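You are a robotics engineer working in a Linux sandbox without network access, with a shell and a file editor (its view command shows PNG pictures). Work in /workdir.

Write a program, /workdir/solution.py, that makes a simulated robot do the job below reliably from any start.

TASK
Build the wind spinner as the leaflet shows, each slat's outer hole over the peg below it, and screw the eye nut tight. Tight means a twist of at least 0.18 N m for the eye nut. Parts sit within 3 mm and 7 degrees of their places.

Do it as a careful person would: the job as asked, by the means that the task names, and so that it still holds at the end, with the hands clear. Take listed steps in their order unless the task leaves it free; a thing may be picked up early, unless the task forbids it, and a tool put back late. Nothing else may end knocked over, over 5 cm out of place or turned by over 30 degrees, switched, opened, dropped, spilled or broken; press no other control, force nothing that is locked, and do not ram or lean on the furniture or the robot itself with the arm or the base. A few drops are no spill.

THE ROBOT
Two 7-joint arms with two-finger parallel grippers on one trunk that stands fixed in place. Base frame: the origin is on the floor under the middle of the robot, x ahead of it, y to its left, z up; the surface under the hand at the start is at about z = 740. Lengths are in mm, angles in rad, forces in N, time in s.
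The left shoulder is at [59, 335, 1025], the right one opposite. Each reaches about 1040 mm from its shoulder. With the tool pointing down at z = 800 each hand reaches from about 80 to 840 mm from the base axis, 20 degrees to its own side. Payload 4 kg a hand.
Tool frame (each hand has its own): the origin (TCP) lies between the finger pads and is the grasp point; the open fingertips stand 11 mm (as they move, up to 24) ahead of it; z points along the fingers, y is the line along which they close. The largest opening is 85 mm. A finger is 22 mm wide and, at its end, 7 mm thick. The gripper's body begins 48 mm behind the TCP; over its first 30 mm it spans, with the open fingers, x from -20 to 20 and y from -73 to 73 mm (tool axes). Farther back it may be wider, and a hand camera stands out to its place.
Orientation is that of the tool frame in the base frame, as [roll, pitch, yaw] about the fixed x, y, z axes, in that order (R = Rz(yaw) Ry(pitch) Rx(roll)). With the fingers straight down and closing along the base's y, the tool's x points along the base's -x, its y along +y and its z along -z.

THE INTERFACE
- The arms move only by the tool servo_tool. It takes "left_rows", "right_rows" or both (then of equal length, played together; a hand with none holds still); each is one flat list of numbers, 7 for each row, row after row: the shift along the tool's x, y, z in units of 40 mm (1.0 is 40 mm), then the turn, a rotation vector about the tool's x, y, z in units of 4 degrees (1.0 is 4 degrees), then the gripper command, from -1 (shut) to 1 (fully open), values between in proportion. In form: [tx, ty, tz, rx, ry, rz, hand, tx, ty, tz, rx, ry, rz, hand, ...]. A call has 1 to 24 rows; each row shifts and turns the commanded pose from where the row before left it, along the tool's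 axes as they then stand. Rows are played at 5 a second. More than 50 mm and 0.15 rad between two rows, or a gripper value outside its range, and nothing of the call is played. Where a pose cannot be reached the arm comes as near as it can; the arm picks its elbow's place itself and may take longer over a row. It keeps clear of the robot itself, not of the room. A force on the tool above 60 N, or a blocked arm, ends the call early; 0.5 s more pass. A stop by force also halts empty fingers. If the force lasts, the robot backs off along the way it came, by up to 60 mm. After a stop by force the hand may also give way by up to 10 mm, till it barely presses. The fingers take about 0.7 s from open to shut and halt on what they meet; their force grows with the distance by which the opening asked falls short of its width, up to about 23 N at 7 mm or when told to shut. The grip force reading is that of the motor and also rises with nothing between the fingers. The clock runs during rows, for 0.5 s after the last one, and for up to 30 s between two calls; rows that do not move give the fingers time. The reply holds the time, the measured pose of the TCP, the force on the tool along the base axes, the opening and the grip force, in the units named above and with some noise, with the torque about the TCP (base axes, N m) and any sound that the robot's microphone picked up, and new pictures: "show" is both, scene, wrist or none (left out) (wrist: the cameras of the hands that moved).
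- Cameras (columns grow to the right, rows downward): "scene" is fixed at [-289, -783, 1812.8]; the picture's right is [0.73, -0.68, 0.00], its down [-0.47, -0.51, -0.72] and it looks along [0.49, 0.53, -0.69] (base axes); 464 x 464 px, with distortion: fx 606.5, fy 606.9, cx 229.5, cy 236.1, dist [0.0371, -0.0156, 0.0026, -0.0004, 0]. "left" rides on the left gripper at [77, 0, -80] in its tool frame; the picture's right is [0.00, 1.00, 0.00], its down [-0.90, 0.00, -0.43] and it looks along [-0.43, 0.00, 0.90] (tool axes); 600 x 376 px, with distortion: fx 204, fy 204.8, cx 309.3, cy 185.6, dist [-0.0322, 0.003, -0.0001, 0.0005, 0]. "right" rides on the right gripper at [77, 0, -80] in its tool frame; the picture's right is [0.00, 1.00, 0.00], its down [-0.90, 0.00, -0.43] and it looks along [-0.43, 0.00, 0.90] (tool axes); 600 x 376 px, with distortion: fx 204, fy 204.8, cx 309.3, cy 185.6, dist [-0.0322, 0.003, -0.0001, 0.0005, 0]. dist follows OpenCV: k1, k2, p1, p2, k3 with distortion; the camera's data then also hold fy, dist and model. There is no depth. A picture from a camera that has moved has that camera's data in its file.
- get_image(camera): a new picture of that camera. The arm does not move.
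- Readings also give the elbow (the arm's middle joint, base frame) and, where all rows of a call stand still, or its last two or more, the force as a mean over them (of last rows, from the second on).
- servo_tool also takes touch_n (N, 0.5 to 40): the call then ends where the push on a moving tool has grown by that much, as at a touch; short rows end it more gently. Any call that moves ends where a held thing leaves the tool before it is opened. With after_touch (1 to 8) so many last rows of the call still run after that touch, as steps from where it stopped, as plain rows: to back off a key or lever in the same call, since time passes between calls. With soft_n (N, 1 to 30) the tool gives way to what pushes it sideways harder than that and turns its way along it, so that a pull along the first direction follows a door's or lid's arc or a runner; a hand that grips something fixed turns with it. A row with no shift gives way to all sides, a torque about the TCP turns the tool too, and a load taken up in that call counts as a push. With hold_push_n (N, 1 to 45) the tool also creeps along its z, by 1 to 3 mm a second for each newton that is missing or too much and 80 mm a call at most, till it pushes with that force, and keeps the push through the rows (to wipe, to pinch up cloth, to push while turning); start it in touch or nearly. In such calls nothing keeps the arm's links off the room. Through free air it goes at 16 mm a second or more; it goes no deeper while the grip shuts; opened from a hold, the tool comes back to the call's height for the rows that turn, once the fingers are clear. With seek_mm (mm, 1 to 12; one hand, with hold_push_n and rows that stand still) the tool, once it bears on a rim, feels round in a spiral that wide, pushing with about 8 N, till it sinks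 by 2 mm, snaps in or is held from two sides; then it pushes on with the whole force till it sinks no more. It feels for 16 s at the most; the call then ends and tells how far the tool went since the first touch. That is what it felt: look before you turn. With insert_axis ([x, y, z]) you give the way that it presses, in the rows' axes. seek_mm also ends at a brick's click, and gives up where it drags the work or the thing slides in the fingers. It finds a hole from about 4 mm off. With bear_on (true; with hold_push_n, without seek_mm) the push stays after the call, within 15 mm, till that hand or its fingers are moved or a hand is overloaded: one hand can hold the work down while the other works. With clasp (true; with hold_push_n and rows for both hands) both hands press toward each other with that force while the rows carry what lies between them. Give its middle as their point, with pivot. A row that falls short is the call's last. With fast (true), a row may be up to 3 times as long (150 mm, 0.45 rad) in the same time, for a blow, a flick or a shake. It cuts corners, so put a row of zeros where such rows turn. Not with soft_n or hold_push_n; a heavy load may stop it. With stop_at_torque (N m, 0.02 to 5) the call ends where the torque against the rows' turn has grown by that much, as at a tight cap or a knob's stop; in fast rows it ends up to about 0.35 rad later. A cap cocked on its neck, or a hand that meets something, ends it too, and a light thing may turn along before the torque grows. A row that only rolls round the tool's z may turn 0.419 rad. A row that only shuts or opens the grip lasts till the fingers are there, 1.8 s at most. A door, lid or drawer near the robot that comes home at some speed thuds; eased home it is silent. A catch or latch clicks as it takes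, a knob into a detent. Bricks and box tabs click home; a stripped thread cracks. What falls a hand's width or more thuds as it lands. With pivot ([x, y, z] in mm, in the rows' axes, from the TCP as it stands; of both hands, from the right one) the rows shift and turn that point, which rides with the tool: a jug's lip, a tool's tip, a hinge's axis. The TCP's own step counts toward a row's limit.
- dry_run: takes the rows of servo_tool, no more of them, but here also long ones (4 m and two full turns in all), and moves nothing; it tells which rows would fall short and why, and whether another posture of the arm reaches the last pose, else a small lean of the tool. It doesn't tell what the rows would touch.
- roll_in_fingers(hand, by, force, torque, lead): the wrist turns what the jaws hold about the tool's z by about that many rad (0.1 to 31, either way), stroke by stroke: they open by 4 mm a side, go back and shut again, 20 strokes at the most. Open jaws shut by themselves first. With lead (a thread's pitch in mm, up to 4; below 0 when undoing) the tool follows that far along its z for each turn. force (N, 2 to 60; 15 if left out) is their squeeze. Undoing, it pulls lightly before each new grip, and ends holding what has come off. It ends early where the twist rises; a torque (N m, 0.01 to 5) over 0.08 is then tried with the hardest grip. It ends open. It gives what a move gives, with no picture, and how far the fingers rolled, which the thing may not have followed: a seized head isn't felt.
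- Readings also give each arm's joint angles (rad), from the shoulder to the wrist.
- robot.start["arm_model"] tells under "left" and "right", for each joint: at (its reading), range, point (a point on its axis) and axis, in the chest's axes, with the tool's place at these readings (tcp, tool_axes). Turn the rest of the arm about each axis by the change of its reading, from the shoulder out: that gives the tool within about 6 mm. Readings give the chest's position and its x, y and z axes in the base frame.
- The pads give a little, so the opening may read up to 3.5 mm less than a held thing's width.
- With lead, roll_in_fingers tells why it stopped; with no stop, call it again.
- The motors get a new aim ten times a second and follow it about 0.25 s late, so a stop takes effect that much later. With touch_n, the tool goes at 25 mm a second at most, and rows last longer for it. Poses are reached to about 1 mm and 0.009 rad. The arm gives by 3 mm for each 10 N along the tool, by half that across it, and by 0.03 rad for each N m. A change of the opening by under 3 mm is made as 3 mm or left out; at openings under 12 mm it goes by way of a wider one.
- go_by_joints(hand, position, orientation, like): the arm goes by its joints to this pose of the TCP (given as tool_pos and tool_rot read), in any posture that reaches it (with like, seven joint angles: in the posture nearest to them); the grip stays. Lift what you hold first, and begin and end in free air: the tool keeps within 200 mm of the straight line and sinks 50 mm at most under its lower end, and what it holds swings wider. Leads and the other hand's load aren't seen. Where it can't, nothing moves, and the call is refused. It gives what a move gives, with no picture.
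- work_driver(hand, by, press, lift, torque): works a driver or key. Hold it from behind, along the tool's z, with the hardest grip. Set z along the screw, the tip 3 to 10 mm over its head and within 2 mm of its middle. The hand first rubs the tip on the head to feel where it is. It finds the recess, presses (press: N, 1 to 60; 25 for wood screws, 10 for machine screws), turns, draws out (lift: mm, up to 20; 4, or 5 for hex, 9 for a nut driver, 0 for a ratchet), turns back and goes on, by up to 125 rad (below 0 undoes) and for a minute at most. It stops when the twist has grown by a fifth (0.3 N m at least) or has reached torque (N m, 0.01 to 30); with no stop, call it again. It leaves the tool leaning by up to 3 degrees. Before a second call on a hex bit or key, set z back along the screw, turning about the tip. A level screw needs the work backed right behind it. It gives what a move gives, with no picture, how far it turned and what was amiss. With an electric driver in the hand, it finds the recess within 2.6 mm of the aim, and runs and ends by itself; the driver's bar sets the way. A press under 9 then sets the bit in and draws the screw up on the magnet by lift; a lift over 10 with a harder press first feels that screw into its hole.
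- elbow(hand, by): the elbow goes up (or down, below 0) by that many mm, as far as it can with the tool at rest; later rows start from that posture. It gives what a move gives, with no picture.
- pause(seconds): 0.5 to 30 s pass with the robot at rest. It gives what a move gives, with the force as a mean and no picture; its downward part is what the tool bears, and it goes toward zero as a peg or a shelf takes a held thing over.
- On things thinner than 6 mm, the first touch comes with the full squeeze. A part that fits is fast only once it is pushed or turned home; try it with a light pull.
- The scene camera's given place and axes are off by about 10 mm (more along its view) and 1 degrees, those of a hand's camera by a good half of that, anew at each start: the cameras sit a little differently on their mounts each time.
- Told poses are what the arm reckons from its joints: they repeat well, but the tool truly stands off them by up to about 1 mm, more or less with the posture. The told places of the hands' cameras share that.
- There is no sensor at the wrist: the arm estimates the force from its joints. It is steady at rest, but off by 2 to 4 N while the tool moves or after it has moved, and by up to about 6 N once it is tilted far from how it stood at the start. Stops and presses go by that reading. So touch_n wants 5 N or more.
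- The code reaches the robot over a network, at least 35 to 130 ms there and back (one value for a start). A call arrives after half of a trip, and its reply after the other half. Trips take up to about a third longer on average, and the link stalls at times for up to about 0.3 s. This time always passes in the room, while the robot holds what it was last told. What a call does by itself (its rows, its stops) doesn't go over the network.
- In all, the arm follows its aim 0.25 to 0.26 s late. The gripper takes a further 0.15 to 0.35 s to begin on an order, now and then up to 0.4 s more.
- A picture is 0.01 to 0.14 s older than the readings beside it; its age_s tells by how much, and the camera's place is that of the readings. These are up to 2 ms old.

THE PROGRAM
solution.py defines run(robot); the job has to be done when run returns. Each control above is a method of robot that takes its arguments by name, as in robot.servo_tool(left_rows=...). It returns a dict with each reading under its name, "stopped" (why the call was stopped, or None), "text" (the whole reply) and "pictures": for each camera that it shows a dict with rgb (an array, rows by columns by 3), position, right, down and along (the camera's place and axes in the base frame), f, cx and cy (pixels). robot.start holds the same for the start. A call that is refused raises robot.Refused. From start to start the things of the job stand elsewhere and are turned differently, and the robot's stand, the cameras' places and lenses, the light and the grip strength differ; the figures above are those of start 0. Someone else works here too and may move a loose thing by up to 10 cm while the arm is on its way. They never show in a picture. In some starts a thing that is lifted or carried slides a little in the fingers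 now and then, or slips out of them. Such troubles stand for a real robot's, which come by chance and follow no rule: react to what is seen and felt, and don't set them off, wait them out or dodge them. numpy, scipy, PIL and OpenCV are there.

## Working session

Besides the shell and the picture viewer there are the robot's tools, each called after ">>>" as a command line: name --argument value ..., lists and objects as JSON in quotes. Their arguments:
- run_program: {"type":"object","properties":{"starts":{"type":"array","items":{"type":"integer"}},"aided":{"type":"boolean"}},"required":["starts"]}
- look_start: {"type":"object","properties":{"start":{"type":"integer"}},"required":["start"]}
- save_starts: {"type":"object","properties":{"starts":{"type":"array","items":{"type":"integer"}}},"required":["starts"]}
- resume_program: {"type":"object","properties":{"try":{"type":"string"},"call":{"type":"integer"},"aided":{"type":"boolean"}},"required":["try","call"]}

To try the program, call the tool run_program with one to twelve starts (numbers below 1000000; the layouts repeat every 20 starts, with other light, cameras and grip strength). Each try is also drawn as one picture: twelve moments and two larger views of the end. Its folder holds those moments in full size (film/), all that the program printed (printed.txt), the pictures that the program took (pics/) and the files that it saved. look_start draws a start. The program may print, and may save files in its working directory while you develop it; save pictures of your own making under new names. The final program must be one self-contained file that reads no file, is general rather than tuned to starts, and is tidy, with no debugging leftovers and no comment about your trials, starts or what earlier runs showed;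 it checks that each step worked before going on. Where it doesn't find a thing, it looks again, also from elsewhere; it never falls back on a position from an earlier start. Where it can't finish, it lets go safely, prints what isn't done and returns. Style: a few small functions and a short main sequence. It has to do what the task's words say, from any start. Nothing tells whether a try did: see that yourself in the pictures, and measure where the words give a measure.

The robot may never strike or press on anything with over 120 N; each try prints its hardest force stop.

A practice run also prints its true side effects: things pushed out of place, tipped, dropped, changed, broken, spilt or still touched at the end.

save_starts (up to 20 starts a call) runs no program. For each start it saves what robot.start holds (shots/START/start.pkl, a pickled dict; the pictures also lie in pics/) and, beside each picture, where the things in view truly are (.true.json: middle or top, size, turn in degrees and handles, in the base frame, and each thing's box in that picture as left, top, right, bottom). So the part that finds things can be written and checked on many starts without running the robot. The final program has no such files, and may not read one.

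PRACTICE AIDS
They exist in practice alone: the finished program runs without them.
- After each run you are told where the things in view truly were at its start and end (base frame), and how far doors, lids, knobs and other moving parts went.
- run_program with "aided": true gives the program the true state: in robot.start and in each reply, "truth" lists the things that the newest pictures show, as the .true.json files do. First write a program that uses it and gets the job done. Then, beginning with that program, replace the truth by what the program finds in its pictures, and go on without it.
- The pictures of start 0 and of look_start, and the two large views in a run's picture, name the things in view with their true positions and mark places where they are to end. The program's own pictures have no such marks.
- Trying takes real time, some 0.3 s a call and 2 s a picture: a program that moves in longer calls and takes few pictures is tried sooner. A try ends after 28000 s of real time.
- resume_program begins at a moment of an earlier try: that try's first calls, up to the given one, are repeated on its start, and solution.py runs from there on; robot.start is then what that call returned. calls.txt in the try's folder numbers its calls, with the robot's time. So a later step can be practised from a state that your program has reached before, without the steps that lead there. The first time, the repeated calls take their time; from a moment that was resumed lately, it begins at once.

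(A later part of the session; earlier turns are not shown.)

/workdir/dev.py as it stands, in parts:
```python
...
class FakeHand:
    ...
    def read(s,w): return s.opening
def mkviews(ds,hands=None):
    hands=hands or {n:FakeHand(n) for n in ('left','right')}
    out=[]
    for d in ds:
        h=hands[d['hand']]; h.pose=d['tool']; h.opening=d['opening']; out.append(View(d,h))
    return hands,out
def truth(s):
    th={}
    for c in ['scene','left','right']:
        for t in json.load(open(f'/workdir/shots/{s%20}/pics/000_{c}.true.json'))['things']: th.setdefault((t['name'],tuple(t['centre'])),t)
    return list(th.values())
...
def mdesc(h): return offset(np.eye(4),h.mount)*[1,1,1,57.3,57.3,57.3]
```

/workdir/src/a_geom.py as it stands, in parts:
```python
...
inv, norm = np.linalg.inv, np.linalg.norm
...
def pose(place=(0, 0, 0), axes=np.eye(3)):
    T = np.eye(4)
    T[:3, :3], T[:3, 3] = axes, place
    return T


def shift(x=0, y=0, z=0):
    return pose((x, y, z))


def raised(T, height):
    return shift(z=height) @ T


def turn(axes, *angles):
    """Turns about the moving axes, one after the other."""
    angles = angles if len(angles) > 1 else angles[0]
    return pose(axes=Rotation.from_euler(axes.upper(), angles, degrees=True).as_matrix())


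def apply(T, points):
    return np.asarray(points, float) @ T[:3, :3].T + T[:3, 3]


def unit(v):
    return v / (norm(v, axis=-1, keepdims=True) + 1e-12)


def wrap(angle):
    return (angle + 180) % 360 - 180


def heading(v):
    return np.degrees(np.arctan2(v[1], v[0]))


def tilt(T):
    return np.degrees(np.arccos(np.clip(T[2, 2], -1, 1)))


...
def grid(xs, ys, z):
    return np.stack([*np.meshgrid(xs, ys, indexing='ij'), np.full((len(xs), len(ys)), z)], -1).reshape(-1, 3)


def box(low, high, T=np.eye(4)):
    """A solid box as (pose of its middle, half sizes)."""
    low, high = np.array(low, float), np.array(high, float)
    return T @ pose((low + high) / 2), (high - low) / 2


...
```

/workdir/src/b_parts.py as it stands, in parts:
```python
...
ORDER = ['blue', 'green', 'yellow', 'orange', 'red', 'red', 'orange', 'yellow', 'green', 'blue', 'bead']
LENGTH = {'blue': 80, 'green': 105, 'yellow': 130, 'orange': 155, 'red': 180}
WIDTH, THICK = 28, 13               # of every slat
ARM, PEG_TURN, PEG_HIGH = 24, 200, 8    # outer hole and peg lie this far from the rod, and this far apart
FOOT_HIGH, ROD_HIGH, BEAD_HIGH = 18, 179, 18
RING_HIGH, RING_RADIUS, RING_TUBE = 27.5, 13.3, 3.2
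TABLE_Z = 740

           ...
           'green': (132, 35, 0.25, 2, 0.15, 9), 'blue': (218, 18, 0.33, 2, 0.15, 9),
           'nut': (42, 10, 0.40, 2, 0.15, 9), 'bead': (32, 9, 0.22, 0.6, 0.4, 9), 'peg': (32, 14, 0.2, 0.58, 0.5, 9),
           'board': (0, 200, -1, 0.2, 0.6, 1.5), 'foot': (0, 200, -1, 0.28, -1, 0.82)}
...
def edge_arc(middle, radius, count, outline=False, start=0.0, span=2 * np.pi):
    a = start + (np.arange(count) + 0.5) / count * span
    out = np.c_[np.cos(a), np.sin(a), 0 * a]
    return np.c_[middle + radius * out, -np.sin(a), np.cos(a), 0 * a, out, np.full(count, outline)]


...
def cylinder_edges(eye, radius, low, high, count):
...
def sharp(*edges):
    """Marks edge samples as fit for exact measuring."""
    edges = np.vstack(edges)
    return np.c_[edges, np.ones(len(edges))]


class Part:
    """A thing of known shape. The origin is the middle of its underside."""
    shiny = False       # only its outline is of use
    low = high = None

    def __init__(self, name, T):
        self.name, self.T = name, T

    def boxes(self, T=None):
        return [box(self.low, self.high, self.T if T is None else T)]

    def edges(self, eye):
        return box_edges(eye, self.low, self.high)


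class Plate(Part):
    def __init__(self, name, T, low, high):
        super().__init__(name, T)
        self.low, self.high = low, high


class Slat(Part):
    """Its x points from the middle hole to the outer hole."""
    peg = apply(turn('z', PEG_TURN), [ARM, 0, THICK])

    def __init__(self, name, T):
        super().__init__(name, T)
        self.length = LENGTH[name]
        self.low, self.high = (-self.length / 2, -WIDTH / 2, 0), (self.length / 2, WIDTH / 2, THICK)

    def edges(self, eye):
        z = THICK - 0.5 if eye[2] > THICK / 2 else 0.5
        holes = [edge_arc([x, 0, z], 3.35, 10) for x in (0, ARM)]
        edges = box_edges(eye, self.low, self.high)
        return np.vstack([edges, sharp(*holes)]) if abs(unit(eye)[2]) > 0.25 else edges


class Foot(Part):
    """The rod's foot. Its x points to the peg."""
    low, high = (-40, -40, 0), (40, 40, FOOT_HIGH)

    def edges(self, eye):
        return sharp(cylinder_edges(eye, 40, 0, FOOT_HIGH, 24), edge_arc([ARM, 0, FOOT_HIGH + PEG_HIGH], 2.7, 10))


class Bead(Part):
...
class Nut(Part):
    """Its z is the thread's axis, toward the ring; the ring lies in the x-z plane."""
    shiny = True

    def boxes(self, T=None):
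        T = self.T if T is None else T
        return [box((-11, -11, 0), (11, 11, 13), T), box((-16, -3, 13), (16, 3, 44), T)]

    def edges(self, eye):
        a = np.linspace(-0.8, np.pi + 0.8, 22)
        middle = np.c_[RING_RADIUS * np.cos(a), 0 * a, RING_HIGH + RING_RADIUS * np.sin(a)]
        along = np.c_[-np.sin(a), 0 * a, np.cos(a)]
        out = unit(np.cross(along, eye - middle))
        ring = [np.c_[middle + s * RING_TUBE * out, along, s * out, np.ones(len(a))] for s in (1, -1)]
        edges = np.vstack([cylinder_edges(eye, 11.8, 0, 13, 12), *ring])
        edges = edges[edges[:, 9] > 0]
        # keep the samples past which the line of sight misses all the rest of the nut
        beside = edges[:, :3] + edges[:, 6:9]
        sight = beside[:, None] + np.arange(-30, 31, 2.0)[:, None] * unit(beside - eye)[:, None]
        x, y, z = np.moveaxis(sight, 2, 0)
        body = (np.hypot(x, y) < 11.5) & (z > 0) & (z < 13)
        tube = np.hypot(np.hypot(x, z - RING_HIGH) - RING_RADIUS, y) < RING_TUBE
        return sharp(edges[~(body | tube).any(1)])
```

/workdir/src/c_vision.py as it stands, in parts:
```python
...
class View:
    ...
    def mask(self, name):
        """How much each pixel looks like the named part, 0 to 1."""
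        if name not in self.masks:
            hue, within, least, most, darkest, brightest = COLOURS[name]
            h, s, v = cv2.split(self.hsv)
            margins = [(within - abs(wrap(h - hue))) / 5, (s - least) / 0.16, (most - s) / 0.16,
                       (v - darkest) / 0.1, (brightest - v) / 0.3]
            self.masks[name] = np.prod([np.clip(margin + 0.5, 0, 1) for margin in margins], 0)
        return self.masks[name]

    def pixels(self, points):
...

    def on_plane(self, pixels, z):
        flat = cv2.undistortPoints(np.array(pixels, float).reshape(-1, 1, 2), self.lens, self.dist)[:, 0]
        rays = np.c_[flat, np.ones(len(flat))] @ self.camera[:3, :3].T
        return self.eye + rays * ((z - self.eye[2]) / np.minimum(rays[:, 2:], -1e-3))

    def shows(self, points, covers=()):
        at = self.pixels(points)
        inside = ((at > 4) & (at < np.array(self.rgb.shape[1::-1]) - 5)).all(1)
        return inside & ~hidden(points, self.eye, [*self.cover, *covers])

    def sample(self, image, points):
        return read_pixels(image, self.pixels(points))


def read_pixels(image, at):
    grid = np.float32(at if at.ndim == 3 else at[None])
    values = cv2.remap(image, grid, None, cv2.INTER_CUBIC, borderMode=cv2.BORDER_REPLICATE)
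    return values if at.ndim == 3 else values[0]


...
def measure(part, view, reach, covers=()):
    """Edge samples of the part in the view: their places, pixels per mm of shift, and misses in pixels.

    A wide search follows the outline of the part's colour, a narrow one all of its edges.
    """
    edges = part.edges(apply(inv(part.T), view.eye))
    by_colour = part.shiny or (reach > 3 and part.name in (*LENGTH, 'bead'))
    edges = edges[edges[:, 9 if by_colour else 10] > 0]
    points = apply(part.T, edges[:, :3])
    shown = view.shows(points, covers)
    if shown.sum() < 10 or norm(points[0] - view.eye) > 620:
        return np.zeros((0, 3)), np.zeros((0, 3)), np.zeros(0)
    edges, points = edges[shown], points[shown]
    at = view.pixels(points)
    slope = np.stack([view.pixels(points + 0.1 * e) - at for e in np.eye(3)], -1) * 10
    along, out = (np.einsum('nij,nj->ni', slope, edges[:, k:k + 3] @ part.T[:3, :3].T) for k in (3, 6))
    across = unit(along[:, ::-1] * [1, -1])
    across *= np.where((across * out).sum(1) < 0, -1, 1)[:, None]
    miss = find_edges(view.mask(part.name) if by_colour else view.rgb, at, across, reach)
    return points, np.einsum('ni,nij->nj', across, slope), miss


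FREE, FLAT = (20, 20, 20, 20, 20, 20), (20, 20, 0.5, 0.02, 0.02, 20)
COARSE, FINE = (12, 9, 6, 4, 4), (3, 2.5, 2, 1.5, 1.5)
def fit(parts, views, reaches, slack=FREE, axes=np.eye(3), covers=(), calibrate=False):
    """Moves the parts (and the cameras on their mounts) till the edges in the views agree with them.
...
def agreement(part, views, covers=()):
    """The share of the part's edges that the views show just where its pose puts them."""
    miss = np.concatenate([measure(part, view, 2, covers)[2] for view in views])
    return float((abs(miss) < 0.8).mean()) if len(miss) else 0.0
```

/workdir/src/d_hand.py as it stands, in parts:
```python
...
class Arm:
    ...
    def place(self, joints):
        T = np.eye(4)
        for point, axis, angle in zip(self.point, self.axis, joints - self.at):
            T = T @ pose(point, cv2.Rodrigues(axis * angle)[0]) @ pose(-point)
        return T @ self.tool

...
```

View /workdir/my/z.png

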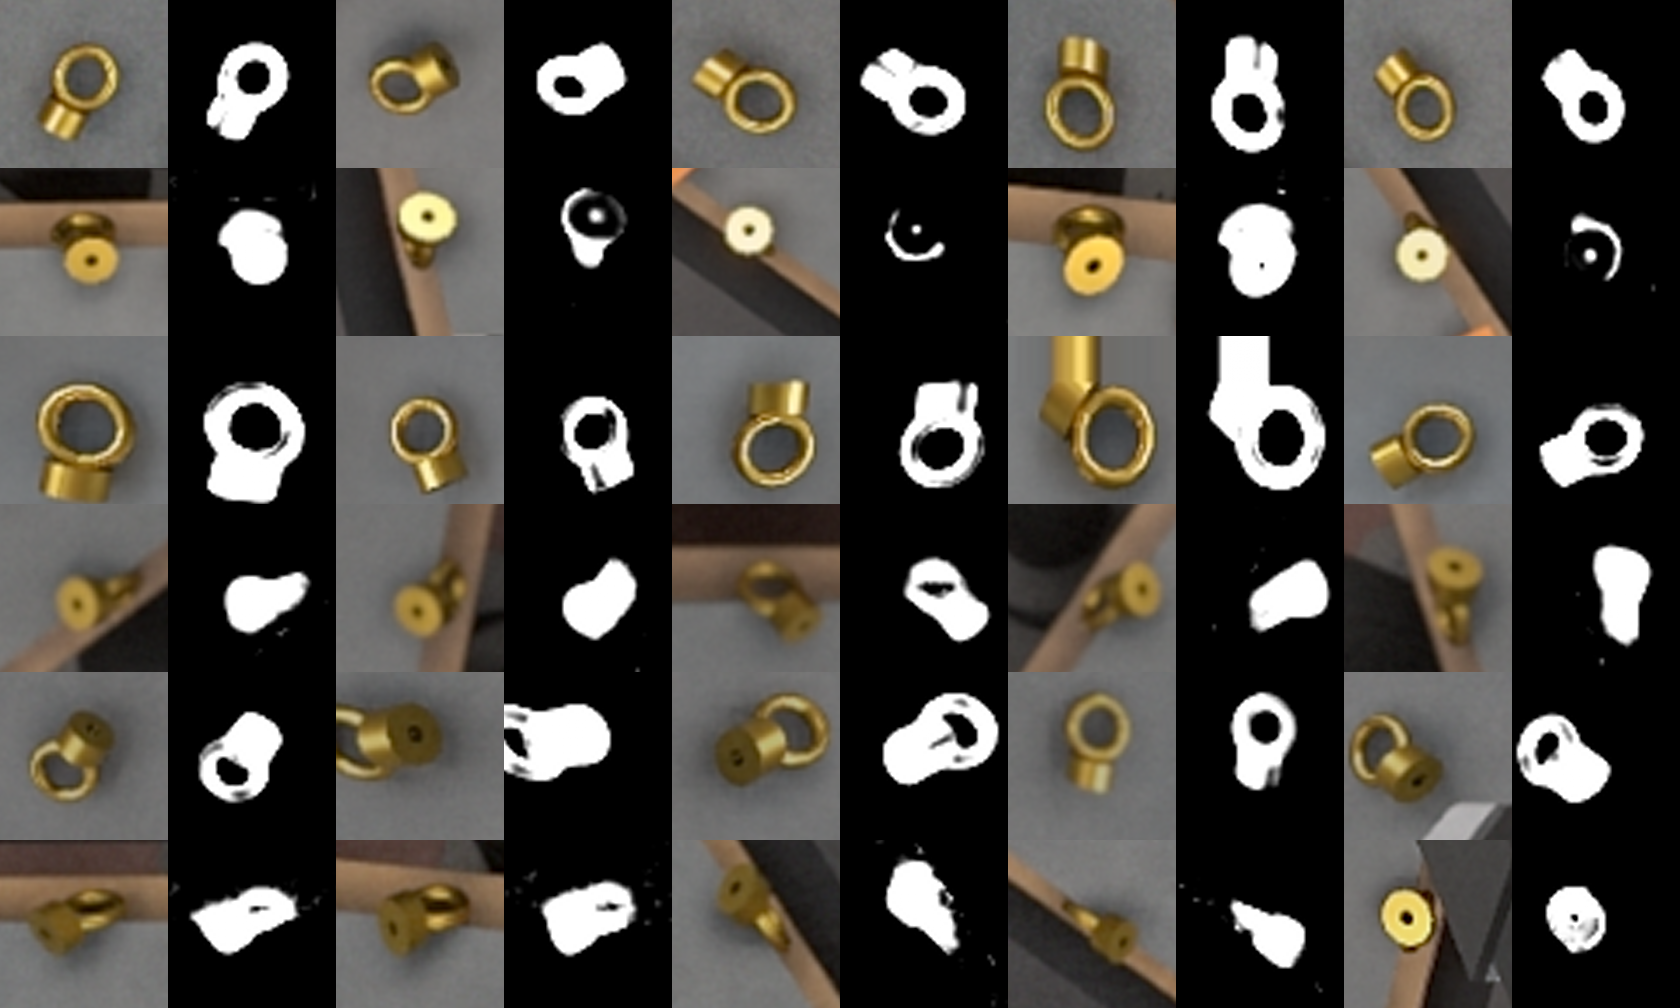

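```bash
cd /workdir; python - <<'EOF'
s=open('src/c_vision.py').read()
s=s.replace("""            self.masks[name] = np.prod([np.clip(margin + 0.5, 0, 1) for margin in margins], 0)
""","""            mask = np.prod([np.clip(margin + 0.5, 0, 1) for margin in margins], 0)
            self.masks[name] = np.maximum(mask, self.mask('glint')) if name == 'nut' else mask
""")
a=s.index('    def on_plane'); b=s.index('    def shows')
s=s[:a]+s[b:]
s=s.replace("""    def sample(self, image, points):""","""    def weights(self, points, covers=()):
        \"\"\"How well the points show: best from near and from straight above.\"\"\"
        sight = self.eye - points
        return self.shows(points, covers) * (300 * sight[:, 2] / (sight ** 2).sum(1)) ** 2

    def sample(self, image, points):""")
s=s.replace("""    by_colour = part.shiny or (reach > 3 and part.name in (*LENGTH, 'bead'))
""","""    by_colour = reach > 3 and part.name in (*LENGTH, 'bead', 'nut')
""")
s=s.replace("""    return float((abs(miss) < 0.8).mean()) if len(miss) else 0.0
""","""    return float((abs(miss) < 0.8).mean()) if len(miss) else 0.0


def votes(name, points, views, covers=(), doubt=0.05):
    \"\"\"How far the views agree that the points have the named colour, 0 to 1.\"\"\"
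    weights = [view.weights(points, covers) for view in views]
    return sum(w * view.sample(view.mask(name), points) for w, view in zip(weights, views)) / (sum(weights) + doubt)


def best_views(place, views, count=6):
    rated = sorted(((view.weights(place[None])[0], k) for k, view in enumerate(views)), reverse=True)
    return [views[k] for weight, k in rated[:count] if weight > 0]
""")
open('src/c_vision.py','w').write(s)
s=open('src/b_parts.py').read()
s=s.replace("'nut': (42, 10, 0.40, 2, 0.15, 9), ","'nut': (43, 10, 0.46, 2, 0.15, 9), 'glint': (52, 13, 0.12, 2, 1.9, 9),\n           ")
s=s.replace("    shiny = False       # only its outline is of use\n","").replace("    shiny = True\n","")
s=s.replace("FOOT_HIGH, ROD_HIGH, BEAD_HIGH = 18, 179, 18","FOOT_HIGH, ROD_HIGH, BEAD_HIGH = 22, 179, 18")
s=s.replace("TABLE_Z = 740","TABLE_Z, BOARD_SIZE = 740, (800, 320, 15)")
a=s.index('class Plate'); b=s.index('class Slat')
s=s[:a]+'''class Board(Part):
    """The grey work board. Its origin is the middle of its top."""
    low, high = np.multiply(BOARD_SIZE, (-0.5, -0.5, -1)), np.multiply(BOARD_SIZE, (0.5, 0.5, 0))


'''+s[b:]
s=s.replace('''    low, high = (-40, -40, 0), (40, 40, FOOT_HIGH)

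    def edges(self, eye):
        return sharp(cylinder_edges(eye, 40, 0, FOOT_HIGH, 24), edge_arc([ARM, 0, FOOT_HIGH + PEG_HIGH], 2.7, 10))
''','''
    def boxes(self, T=None):
        return [box((-40, -17, 0), (40, 17, FOOT_HIGH - 2), self.T @ turn('z', angle)) for angle in (0, 45, 90, 135)]

    def edges(self, eye):
        return sharp(cylinder_edges(eye, 40, 0, 18, 24), edge_arc([ARM, 0, FOOT_HIGH + PEG_HIGH - 1], 2.7, 10))


class Rod(Part):
    """The rod by itself, with the foot's origin."""
    low, high = (-3, -3, 0), (3, 3, ROD_HIGH)

    def edges(self, eye):
        edges = cylinder_edges(eye, 3, ROD_HIGH - 75, ROD_HIGH - 2, 1)
        return sharp(edges[edges[:, 5] > 0.5])
''')
open('src/b_parts.py','w').write(s)
EOF
cat > src/e_find.py <<'EOF'


# ---------------------------------------------------------------- finding the parts

class TopView:
    """What a set of views shows on a level plane."""
    CELL = 4
    XS, YS = np.arange(152, 800, CELL), np.arange(-640, 640, CELL)

    def __init__(self, views, z, covers=()):
        self.views, self.covers, self.points = views, covers, grid(self.XS, self.YS, z)
        self.shape = len(self.XS), len(self.YS)
        self.pixels = [view.pixels(self.points).reshape(*self.shape, 2) for view in views]
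        weights = np.array([view.weights(self.points, covers).reshape(self.shape) for view in views])
        self.weights = weights / (weights.sum(0) + 0.05)

    def within(self, boxes, margin):
        inside = np.zeros(len(self.points), bool)
        for T, half in boxes:
            inside |= (abs((self.points - T[:3, 3]) @ T[:3, :3]) < half + margin).all(1)
        return inside.reshape(self.shape)

    def match(self, name, length, width, headings, allowed=True):
        """The pose and score (up to 1) of the best patch of that colour: a rectangle, or a disc if square."""
        seen = sum(w * read_pixels(view.mask(name), at) for w, view, at in zip(self.weights, self.views, self.pixels))
        reach = int(np.hypot(length, width) / 2 + 14) // self.CELL
        cells = grid(*[np.arange(-reach, reach + 1) * self.CELL] * 2, 0)
        best = []
        for angle in headings:
            x, y, _ = abs(apply(turn('z', -angle), cells)).T
            out = np.hypot(x, y) - width / 2 if length == width else np.maximum(x - length / 2, y - width / 2)
            inside, around = out < 0, (out > 3) & (out < 12)
            kernel = (inside / inside.sum() - around / around.sum()).reshape(2 * reach + 1, -1)
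            scores = (cv2.filter2D(seen * allowed, -1, kernel) * allowed).ravel()
            best.append((scores.max(), scores.argmax(), angle))
        score, cell, angle = max(best)
        return pose(self.points[cell]) @ turn('z', angle), score


def best_fit(guesses, views, covers, reaches=COARSE + FINE, slack=FREE, enough=0.85):
    """Fits one guess after the other, and returns the part that agrees best with the views."""
    rated = []
    for part in guesses:
        fit([part], views, reaches, slack, covers=covers)
        rated.append((agreement(part, views, covers), len(rated), part))
        if rated[-1][0] > enough:
            break
    return max(rated)[2] if max(rated)[0] > 0.45 else None


def orient(slat, views):
    """Turns the slat's model end for end or face for face, to where the views show the peg and the outer hole."""
    def evidence(T):
        total = 0
        for view in views:
            eye = apply(inv(T), view.eye)
            face = THICK if eye[2] > THICK / 2 else 0
            spots = apply(T, [slat.peg + [0, 0, 6], [ARM, 0, face], [ARM / 2, 0, face]])
            weights = view.weights(spots, slat.boxes(T))
            value = view.sample(view.hsv[..., 2], spots) + 1e-3
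            total += weights[0] * (view.sample(view.mask('peg'), spots)[0] - 0.3)
            total += weights[1] * abs(unit(eye)[2]) ** 2 * (0.8 - value[1] / value[2])
        return total
    flips = [np.eye(4)] + [shift(z=THICK / 2) @ turn(axis, 180) @ shift(z=-THICK / 2) for axis in 'xyz']
    slat.T = max((slat.T @ flip for flip in flips), key=evidence)


def slat_guess(name, top, free):
    T, score = top.match(name, LENGTH[name], WIDTH, range(0, 180, 6), free)
    return Slat(name, T @ shift(z=-THICK / 2)) if score > 0.3 else None


def find_slat(name, top, free, covers):
    guess = slat_guess(name, top, free)
    if guess:
        views = best_views(guess.T[:3, 3], top.views)
        rolls = [shift(z=THICK / 2 - sink) @ turn('x', roll) @ shift(z=-THICK / 2)
                 for roll, sink in ((0, 0), (0, 15), (35, 10), (-35, 10), (90, 0))]
        slat = best_fit((Slat(name, guess.T @ roll) for roll in rolls), views, covers)
        if slat:
            orient(slat, views)
        return slat


def find_bead(name, top, free, covers):
    T, score = top.match('bead', 30, 30, [0], free)
    if score > 0.2:
        poses = [np.eye(4)] + [turn('zx', angle, 90) @ shift(y=6) for angle in range(0, 180, 30)]
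        guesses = (Bead(name, T @ lying @ shift(z=-BEAD_HIGH / 2)) for lying in poses)
        return best_fit(guesses, best_views(T[:3, 3], top.views), covers, COARSE[2:] + FINE, enough=0.65)


def find_nut(name, top, free, covers):
    """Tries the nut's shape in all the ways it can lie against the votes in the space around it."""
    T, score = top.match('nut', 28, 28, [0], free)
    if score < 0.15:
        return None
    views, steps = best_views(T[:3, 3], top.views), np.arange(-45, 46, 3)
    space = np.stack(np.meshgrid(steps, steps, steps, indexing='ij'), -1).reshape(-1, 3)
    filled = votes('nut', T[:3, 3] + space, views, covers).reshape([len(steps)] * 3)
    shifts = space[(abs(space) <= 12).all(1)]
    rated = []
    for angle, lean in itertools.product(range(0, 360, 20), (0, 107, 132)):
        lying = turn('zx', angle, lean) @ shift(z=-18)
        cells = np.round((apply(lying, Nut.core)[None] + shifts[:, None] + 45) / 3).astype(int).clip(0, 30)
        scores = filled[tuple(np.moveaxis(cells, 2, 0))].mean(1)
        rated.append((scores.max(), len(rated), Nut(name, pose(T[:3, 3] + shifts[scores.argmax()]) @ lying)))
    return best_fit((nut for _, _, nut in sorted(rated, reverse=True)[:4]), views, covers, COARSE[2:] + FINE)


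def find_foot(top, board):
    T, score = top.match('foot', 80, 80, [0], top.within(board.boxes(), [0, 0, 50]))
    if score > 0.15:
        T[2, 3] = board.T[2, 3]
        views = best_views(T[:3, 3], top.views)
        foot = best_fit([Foot('foot', T)], views, (), COARSE[2:] + FINE, FLAT)
        if foot:
            around = edge_arc([0, 0, FOOT_HIGH + PEG_HIGH - 2], ARM, 120)[:, :3]
            seen = np.maximum(votes('peg', apply(foot.T, around), views) - 0.2, 0)
            foot.T = foot.T @ turn('z', heading(seen @ around))
            fit([foot], views, FINE, FLAT)
            return foot if seen.any() else None
EOF
python - <<'EOF'
s=open('/workdir/src/b_parts.py').read()
s=s.replace('''the ring lies in the x-z plane."""
''','''the ring lies in the x-z plane."""
    core = np.vstack([edge_arc([0, 0, 2], 10, 8)[:, :3], edge_arc([0, 0, 11], 10, 8)[:, :3],
                      apply(shift(z=RING_HIGH) @ turn('x', 90), edge_arc([0, 0, 0], RING_RADIUS + 1, 16)[:, :3])])
''')
open('/workdir/src/b_parts.py','w').write(s)
EOF
cat > t4.py <<'EOF'
from dev import *
def tcmp(p,TR):
    nm={'foot':'rod','board':'board'}.get(p.name,p.name)
    c=apply(p.T,{'bead':[0,0,9],'nut':[0,0,22],'foot':[0,0,90],'board':[0,0,-7.5]}.get(p.name,[0,0,10.5]))
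    t=min([t for t in TR if nm in t['name'].split()],key=lambda t:norm(c-t['centre']))
    dh=wrap(heading(p.T[:,0])-t['yaw']-180)
    if p.name in('nut','board'): dh=wrap(2*dh)/2
    if p.name=='bead': dh=0
    return c-t['centre'],dh,tilt(p.T)-t['tilt'],t
def survey(V):
    top=TopView(V,764)
    T,sc=top.match('board',800,320,np.arange(-105,-74,1.5)); board=Board('board',raised(T,-9))
    rough=[]
    for name in ORDER[:10]:
        g=slat_guess(name,top,~top.within([b for p in rough for b in p.boxes()],5))
        if g: rough.append(g)
    fit(rough,V,COARSE+FINE,calibrate=True)
    good=[p for p in rough if agreement(p,V)>0.6]
    for p in good: orient(p,best_views(p.T[:3,3],V))
    fit(good,V,FINE[2:],calibrate=True)
    z=np.median([p.T[2,3] for p in good]); board.T[2,3]=z
    fit([board],V,COARSE+FINE,(20,20,0.01,0.01,0.01,5))
    top=TopView(V,z+9)
    parts=[]
    for name in ORDER+['nut']:
        B=[b for p in parts for b in p.boxes()]
        p={'bead':find_bead,'nut':find_nut}.get(name,find_slat)(name,top,~top.within(B,[5,5,30]),board.boxes())
        if p: parts.append(p)
        else: print('   MISSING',name)
    return board,find_foot(top,board),parts,len(good)
if __name__=='__main__':
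  for k in map(int,sys.argv[1:]):
    hands,V=mkviews(pickle.load(open(f'surv/{k}.pkl','rb'))); TR=truth(k)
    t=time.time(); board,foot,parts,n=survey(V)
    print(k,'t',round(time.time()-t),'good',n,'z',round(board.T[2,3],1),'L',mdesc(hands['left']),'R',mdesc(hands['right']),'minagree',round(min(agreement(p,best_views(p.T[:3,3],V),board.boxes()) for p in parts[:10]),2))
    for p in [board,foot]+parts:
        if p is None: print('   no foot'); continue
        d,dh,dt,tt=tcmp(p,TR); ag=agreement(p,best_views(p.T[:3,3],V),board.boxes())
        if norm(d)>2 or abs(dh)>2 or abs(dt)>3.5 or ag<0.7: print('   ',p.name,d,round(dh,1),round(dt,1),'tilt',tt['tilt'],'ag',round(ag,2))
    pickle.dump((dict((n,h.mount) for n,h in hands.items()),[(p.name,p.T) for p in [board,foot]+parts if p]),open(f'surv/{k}_found.pkl','wb'))
EOF
export OMP_NUM_THREADS=1 OPENBLAS_NUM_THREADS=1; (python t4.py 0 1 2 3 4 > /tmp/a.txt 2>&1 & python t4.py 5 6 7 8 9 > /tmp/b.txt 2>&1; wait); cat /tmp/a.txt /tmp/b.txt
```

```text
0 t 10 good 10 z 754.6 L [ 2.82  0.04 -4.81  0.45  0.28  0.21] R [ 2.33  1.55  3.59 -0.1   0.33  0.12] minagree 0.96
    nut [1.94 0.36 0.17] -1.3 -2.6 tilt 107 ag 0.66
1 t 9 good 10 z 754.2 L [-5.45  1.78  5.22  0.09 -0.19  0.2 ] R [ 0.43  1.67  8.63 -0.17  0.25  0.15] minagree 0.94
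2 t 9 good 10 z 753.6 L [ 1.85  1.75  2.88  0.19 -0.34  0.15] R [-2.54 -1.1  -3.98 -0.72 -0.49 -0.59] minagree 0.94
    board [-0.88  1.8  -0.93] 0.0 0.0 tilt 0 ag 0.89
    red [-1.18  1.61 -1.1 ] -0.1 -0.4 tilt 9 ag 0.97
    blue [-1.49  1.64  0.61] -0.1 -1.3 tilt 158 ag 0.98
    bead [-1.1   1.47 -1.18] 0 2.4 tilt 0 ag 0.83
    nut [-1.13  1.41 -1.25] -0.6 -2.8 tilt 107 ag 0.66
3 t 10 good 10 z 754.1 L [ 3.99  6.97 -2.2  -0.04 -0.34  0.07] R [ 1.75 -4.51  0.82  0.51 -0.22  0.03] minagree 0.94
    yellow [ 0.12  1.25 -0.05] 0.1 3.5 tilt 0 ag 0.94
    red [-1.86  0.82  2.53] -0.6 1.2 tilt 0 ag 0.97
    bead [-0.37  1.3   0.56] 0 3.6 tilt 0 ag 0.92
4 t 11 good 10 z 754.3 L [ 1.49 -2.55 -3.26 -0.04 -0.5   0.5 ] R [ 5.07 -3.95 -6.49  0.91  0.17  0.5 ] minagree 0.93
    blue [ 0.08 -0.58 -7.75] 0.5 179.9 tilt 0 ag 0.95
    yellow [ 0.11 -0.45 -0.27] -0.1 7.0 tilt 0 ag 0.94
    red [ 0.05 -0.59  0.7 ] 0.1 3.5 tilt 0 ag 0.98
    red [-1.07 -0.68 -1.69] -0.1 -0.8 tilt 18 ag 0.98
    orange [-0.16 -0.34  0.63] 0.1 4.7 tilt 0 ag 0.99
    yellow [-0.9  -0.64  0.29] 0.1 4.7 tilt 0 ag 0.99
    blue [-1.43 -0.3  -1.41] -0.0 -0.0 tilt 23 ag 0.96
5 t 10 good 10 z 753.6 L [ 0.15  3.35  3.19 -0.28 -0.67 -0.4 ] R [ 4.58 -9.86  8.16  0.21 -0.02 -0.07] minagree 0.97
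   no foot
    yellow [ 0.67  0.63 -2.05] -0.0 1.9 tilt 0 ag 0.98
6 t 9 good 10 z 754.2 L [2.54 0.1  5.71 0.13 0.02 0.04] R [ 6.57  5.22 -5.2  -0.08  0.   -0.35] minagree 0.92
    yellow [-0.38  0.7   0.46] 0.2 7.0 tilt 0 ag 0.92
    orange [-0.29  0.35  0.67] -0.5 3.7 tilt 0 ag 0.97
    red [-0.31  0.43  1.15] 0.1 3.8 tilt 0 ag 0.98
    blue [-0.37  0.67  0.09] -0.5 4.5 tilt 0 ag 0.95
    bead [-0.35  0.93  0.02] 0 4.4 tilt 0 ag 0.8
    nut [ -5.14 -14.31  19.8 ] -55.9 -97.1 tilt 107 ag 0.54
7 t 9 good 9 z 754.1 L [-4.42 -4.43  8.17 -0.32 -0.36  0.46] R [-3.02 -7.83  8.84  0.31 -0.21 -0.13] minagree 0.94
    bead [ 0.96 -0.26 -1.11] 0 9.1 tilt 0 ag 0.75
    nut [-1.04  0.09 -1.68] 1.3 0.9 tilt 107 ag 0.63
8 t 11 good 10 z 754.5 L [-3.14 -0.34 -3.67 -0.43  0.17 -0.25] R [ 0.77  1.8   3.43 -0.72  0.13 -0.19] minagree 0.93
    board [  0.79 -13.56  -0.04] -0.0 0.0 tilt 0 ag 0.64
    yellow [0.44 0.33 0.32] -0.5 4.5 tilt 0 ag 0.99
    orange [ 0.72 -0.4   0.12] 0.1 4.2 tilt 0 ag 0.94
    yellow [ 0.69  0.26 -1.23] 1.1 3.7 tilt 0 ag 0.98
    blue [ 1.11  0.55 -9.22] 0.0 176.7 tilt 0 ag 0.98
    nut [ 0.56  0.28 -0.87] -0.5 -0.9 tilt 107 ag 0.63
9 t 11 good 10 z 754.5 L [ 0.86  3.32 -1.77  0.39  0.05 -0.4 ] R [-6.48 -2.73 -3.05  0.29 -0.71  0.29] minagree 0.92
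    blue [ 0.27 -0.47 -7.93] 0.4 177.6 tilt 0 ag 0.98
    orange [-0.19 -0.23  0.27] 0.0 4.9 tilt 0 ag 0.98
    red [-0.85  0.54  0.28] 0.1 3.8 tilt 0 ag 0.98
    yellow [-0.5   0.01  1.06] -0.2 4.3 tilt 0 ag 0.97
    blue [-0.4   0.8  -9.05] 0.1 179.1 tilt 0 ag 0.98
    nut [ 9.27  2.07 23.76] -43.2 -116.5 tilt 132 ag 0.67
```

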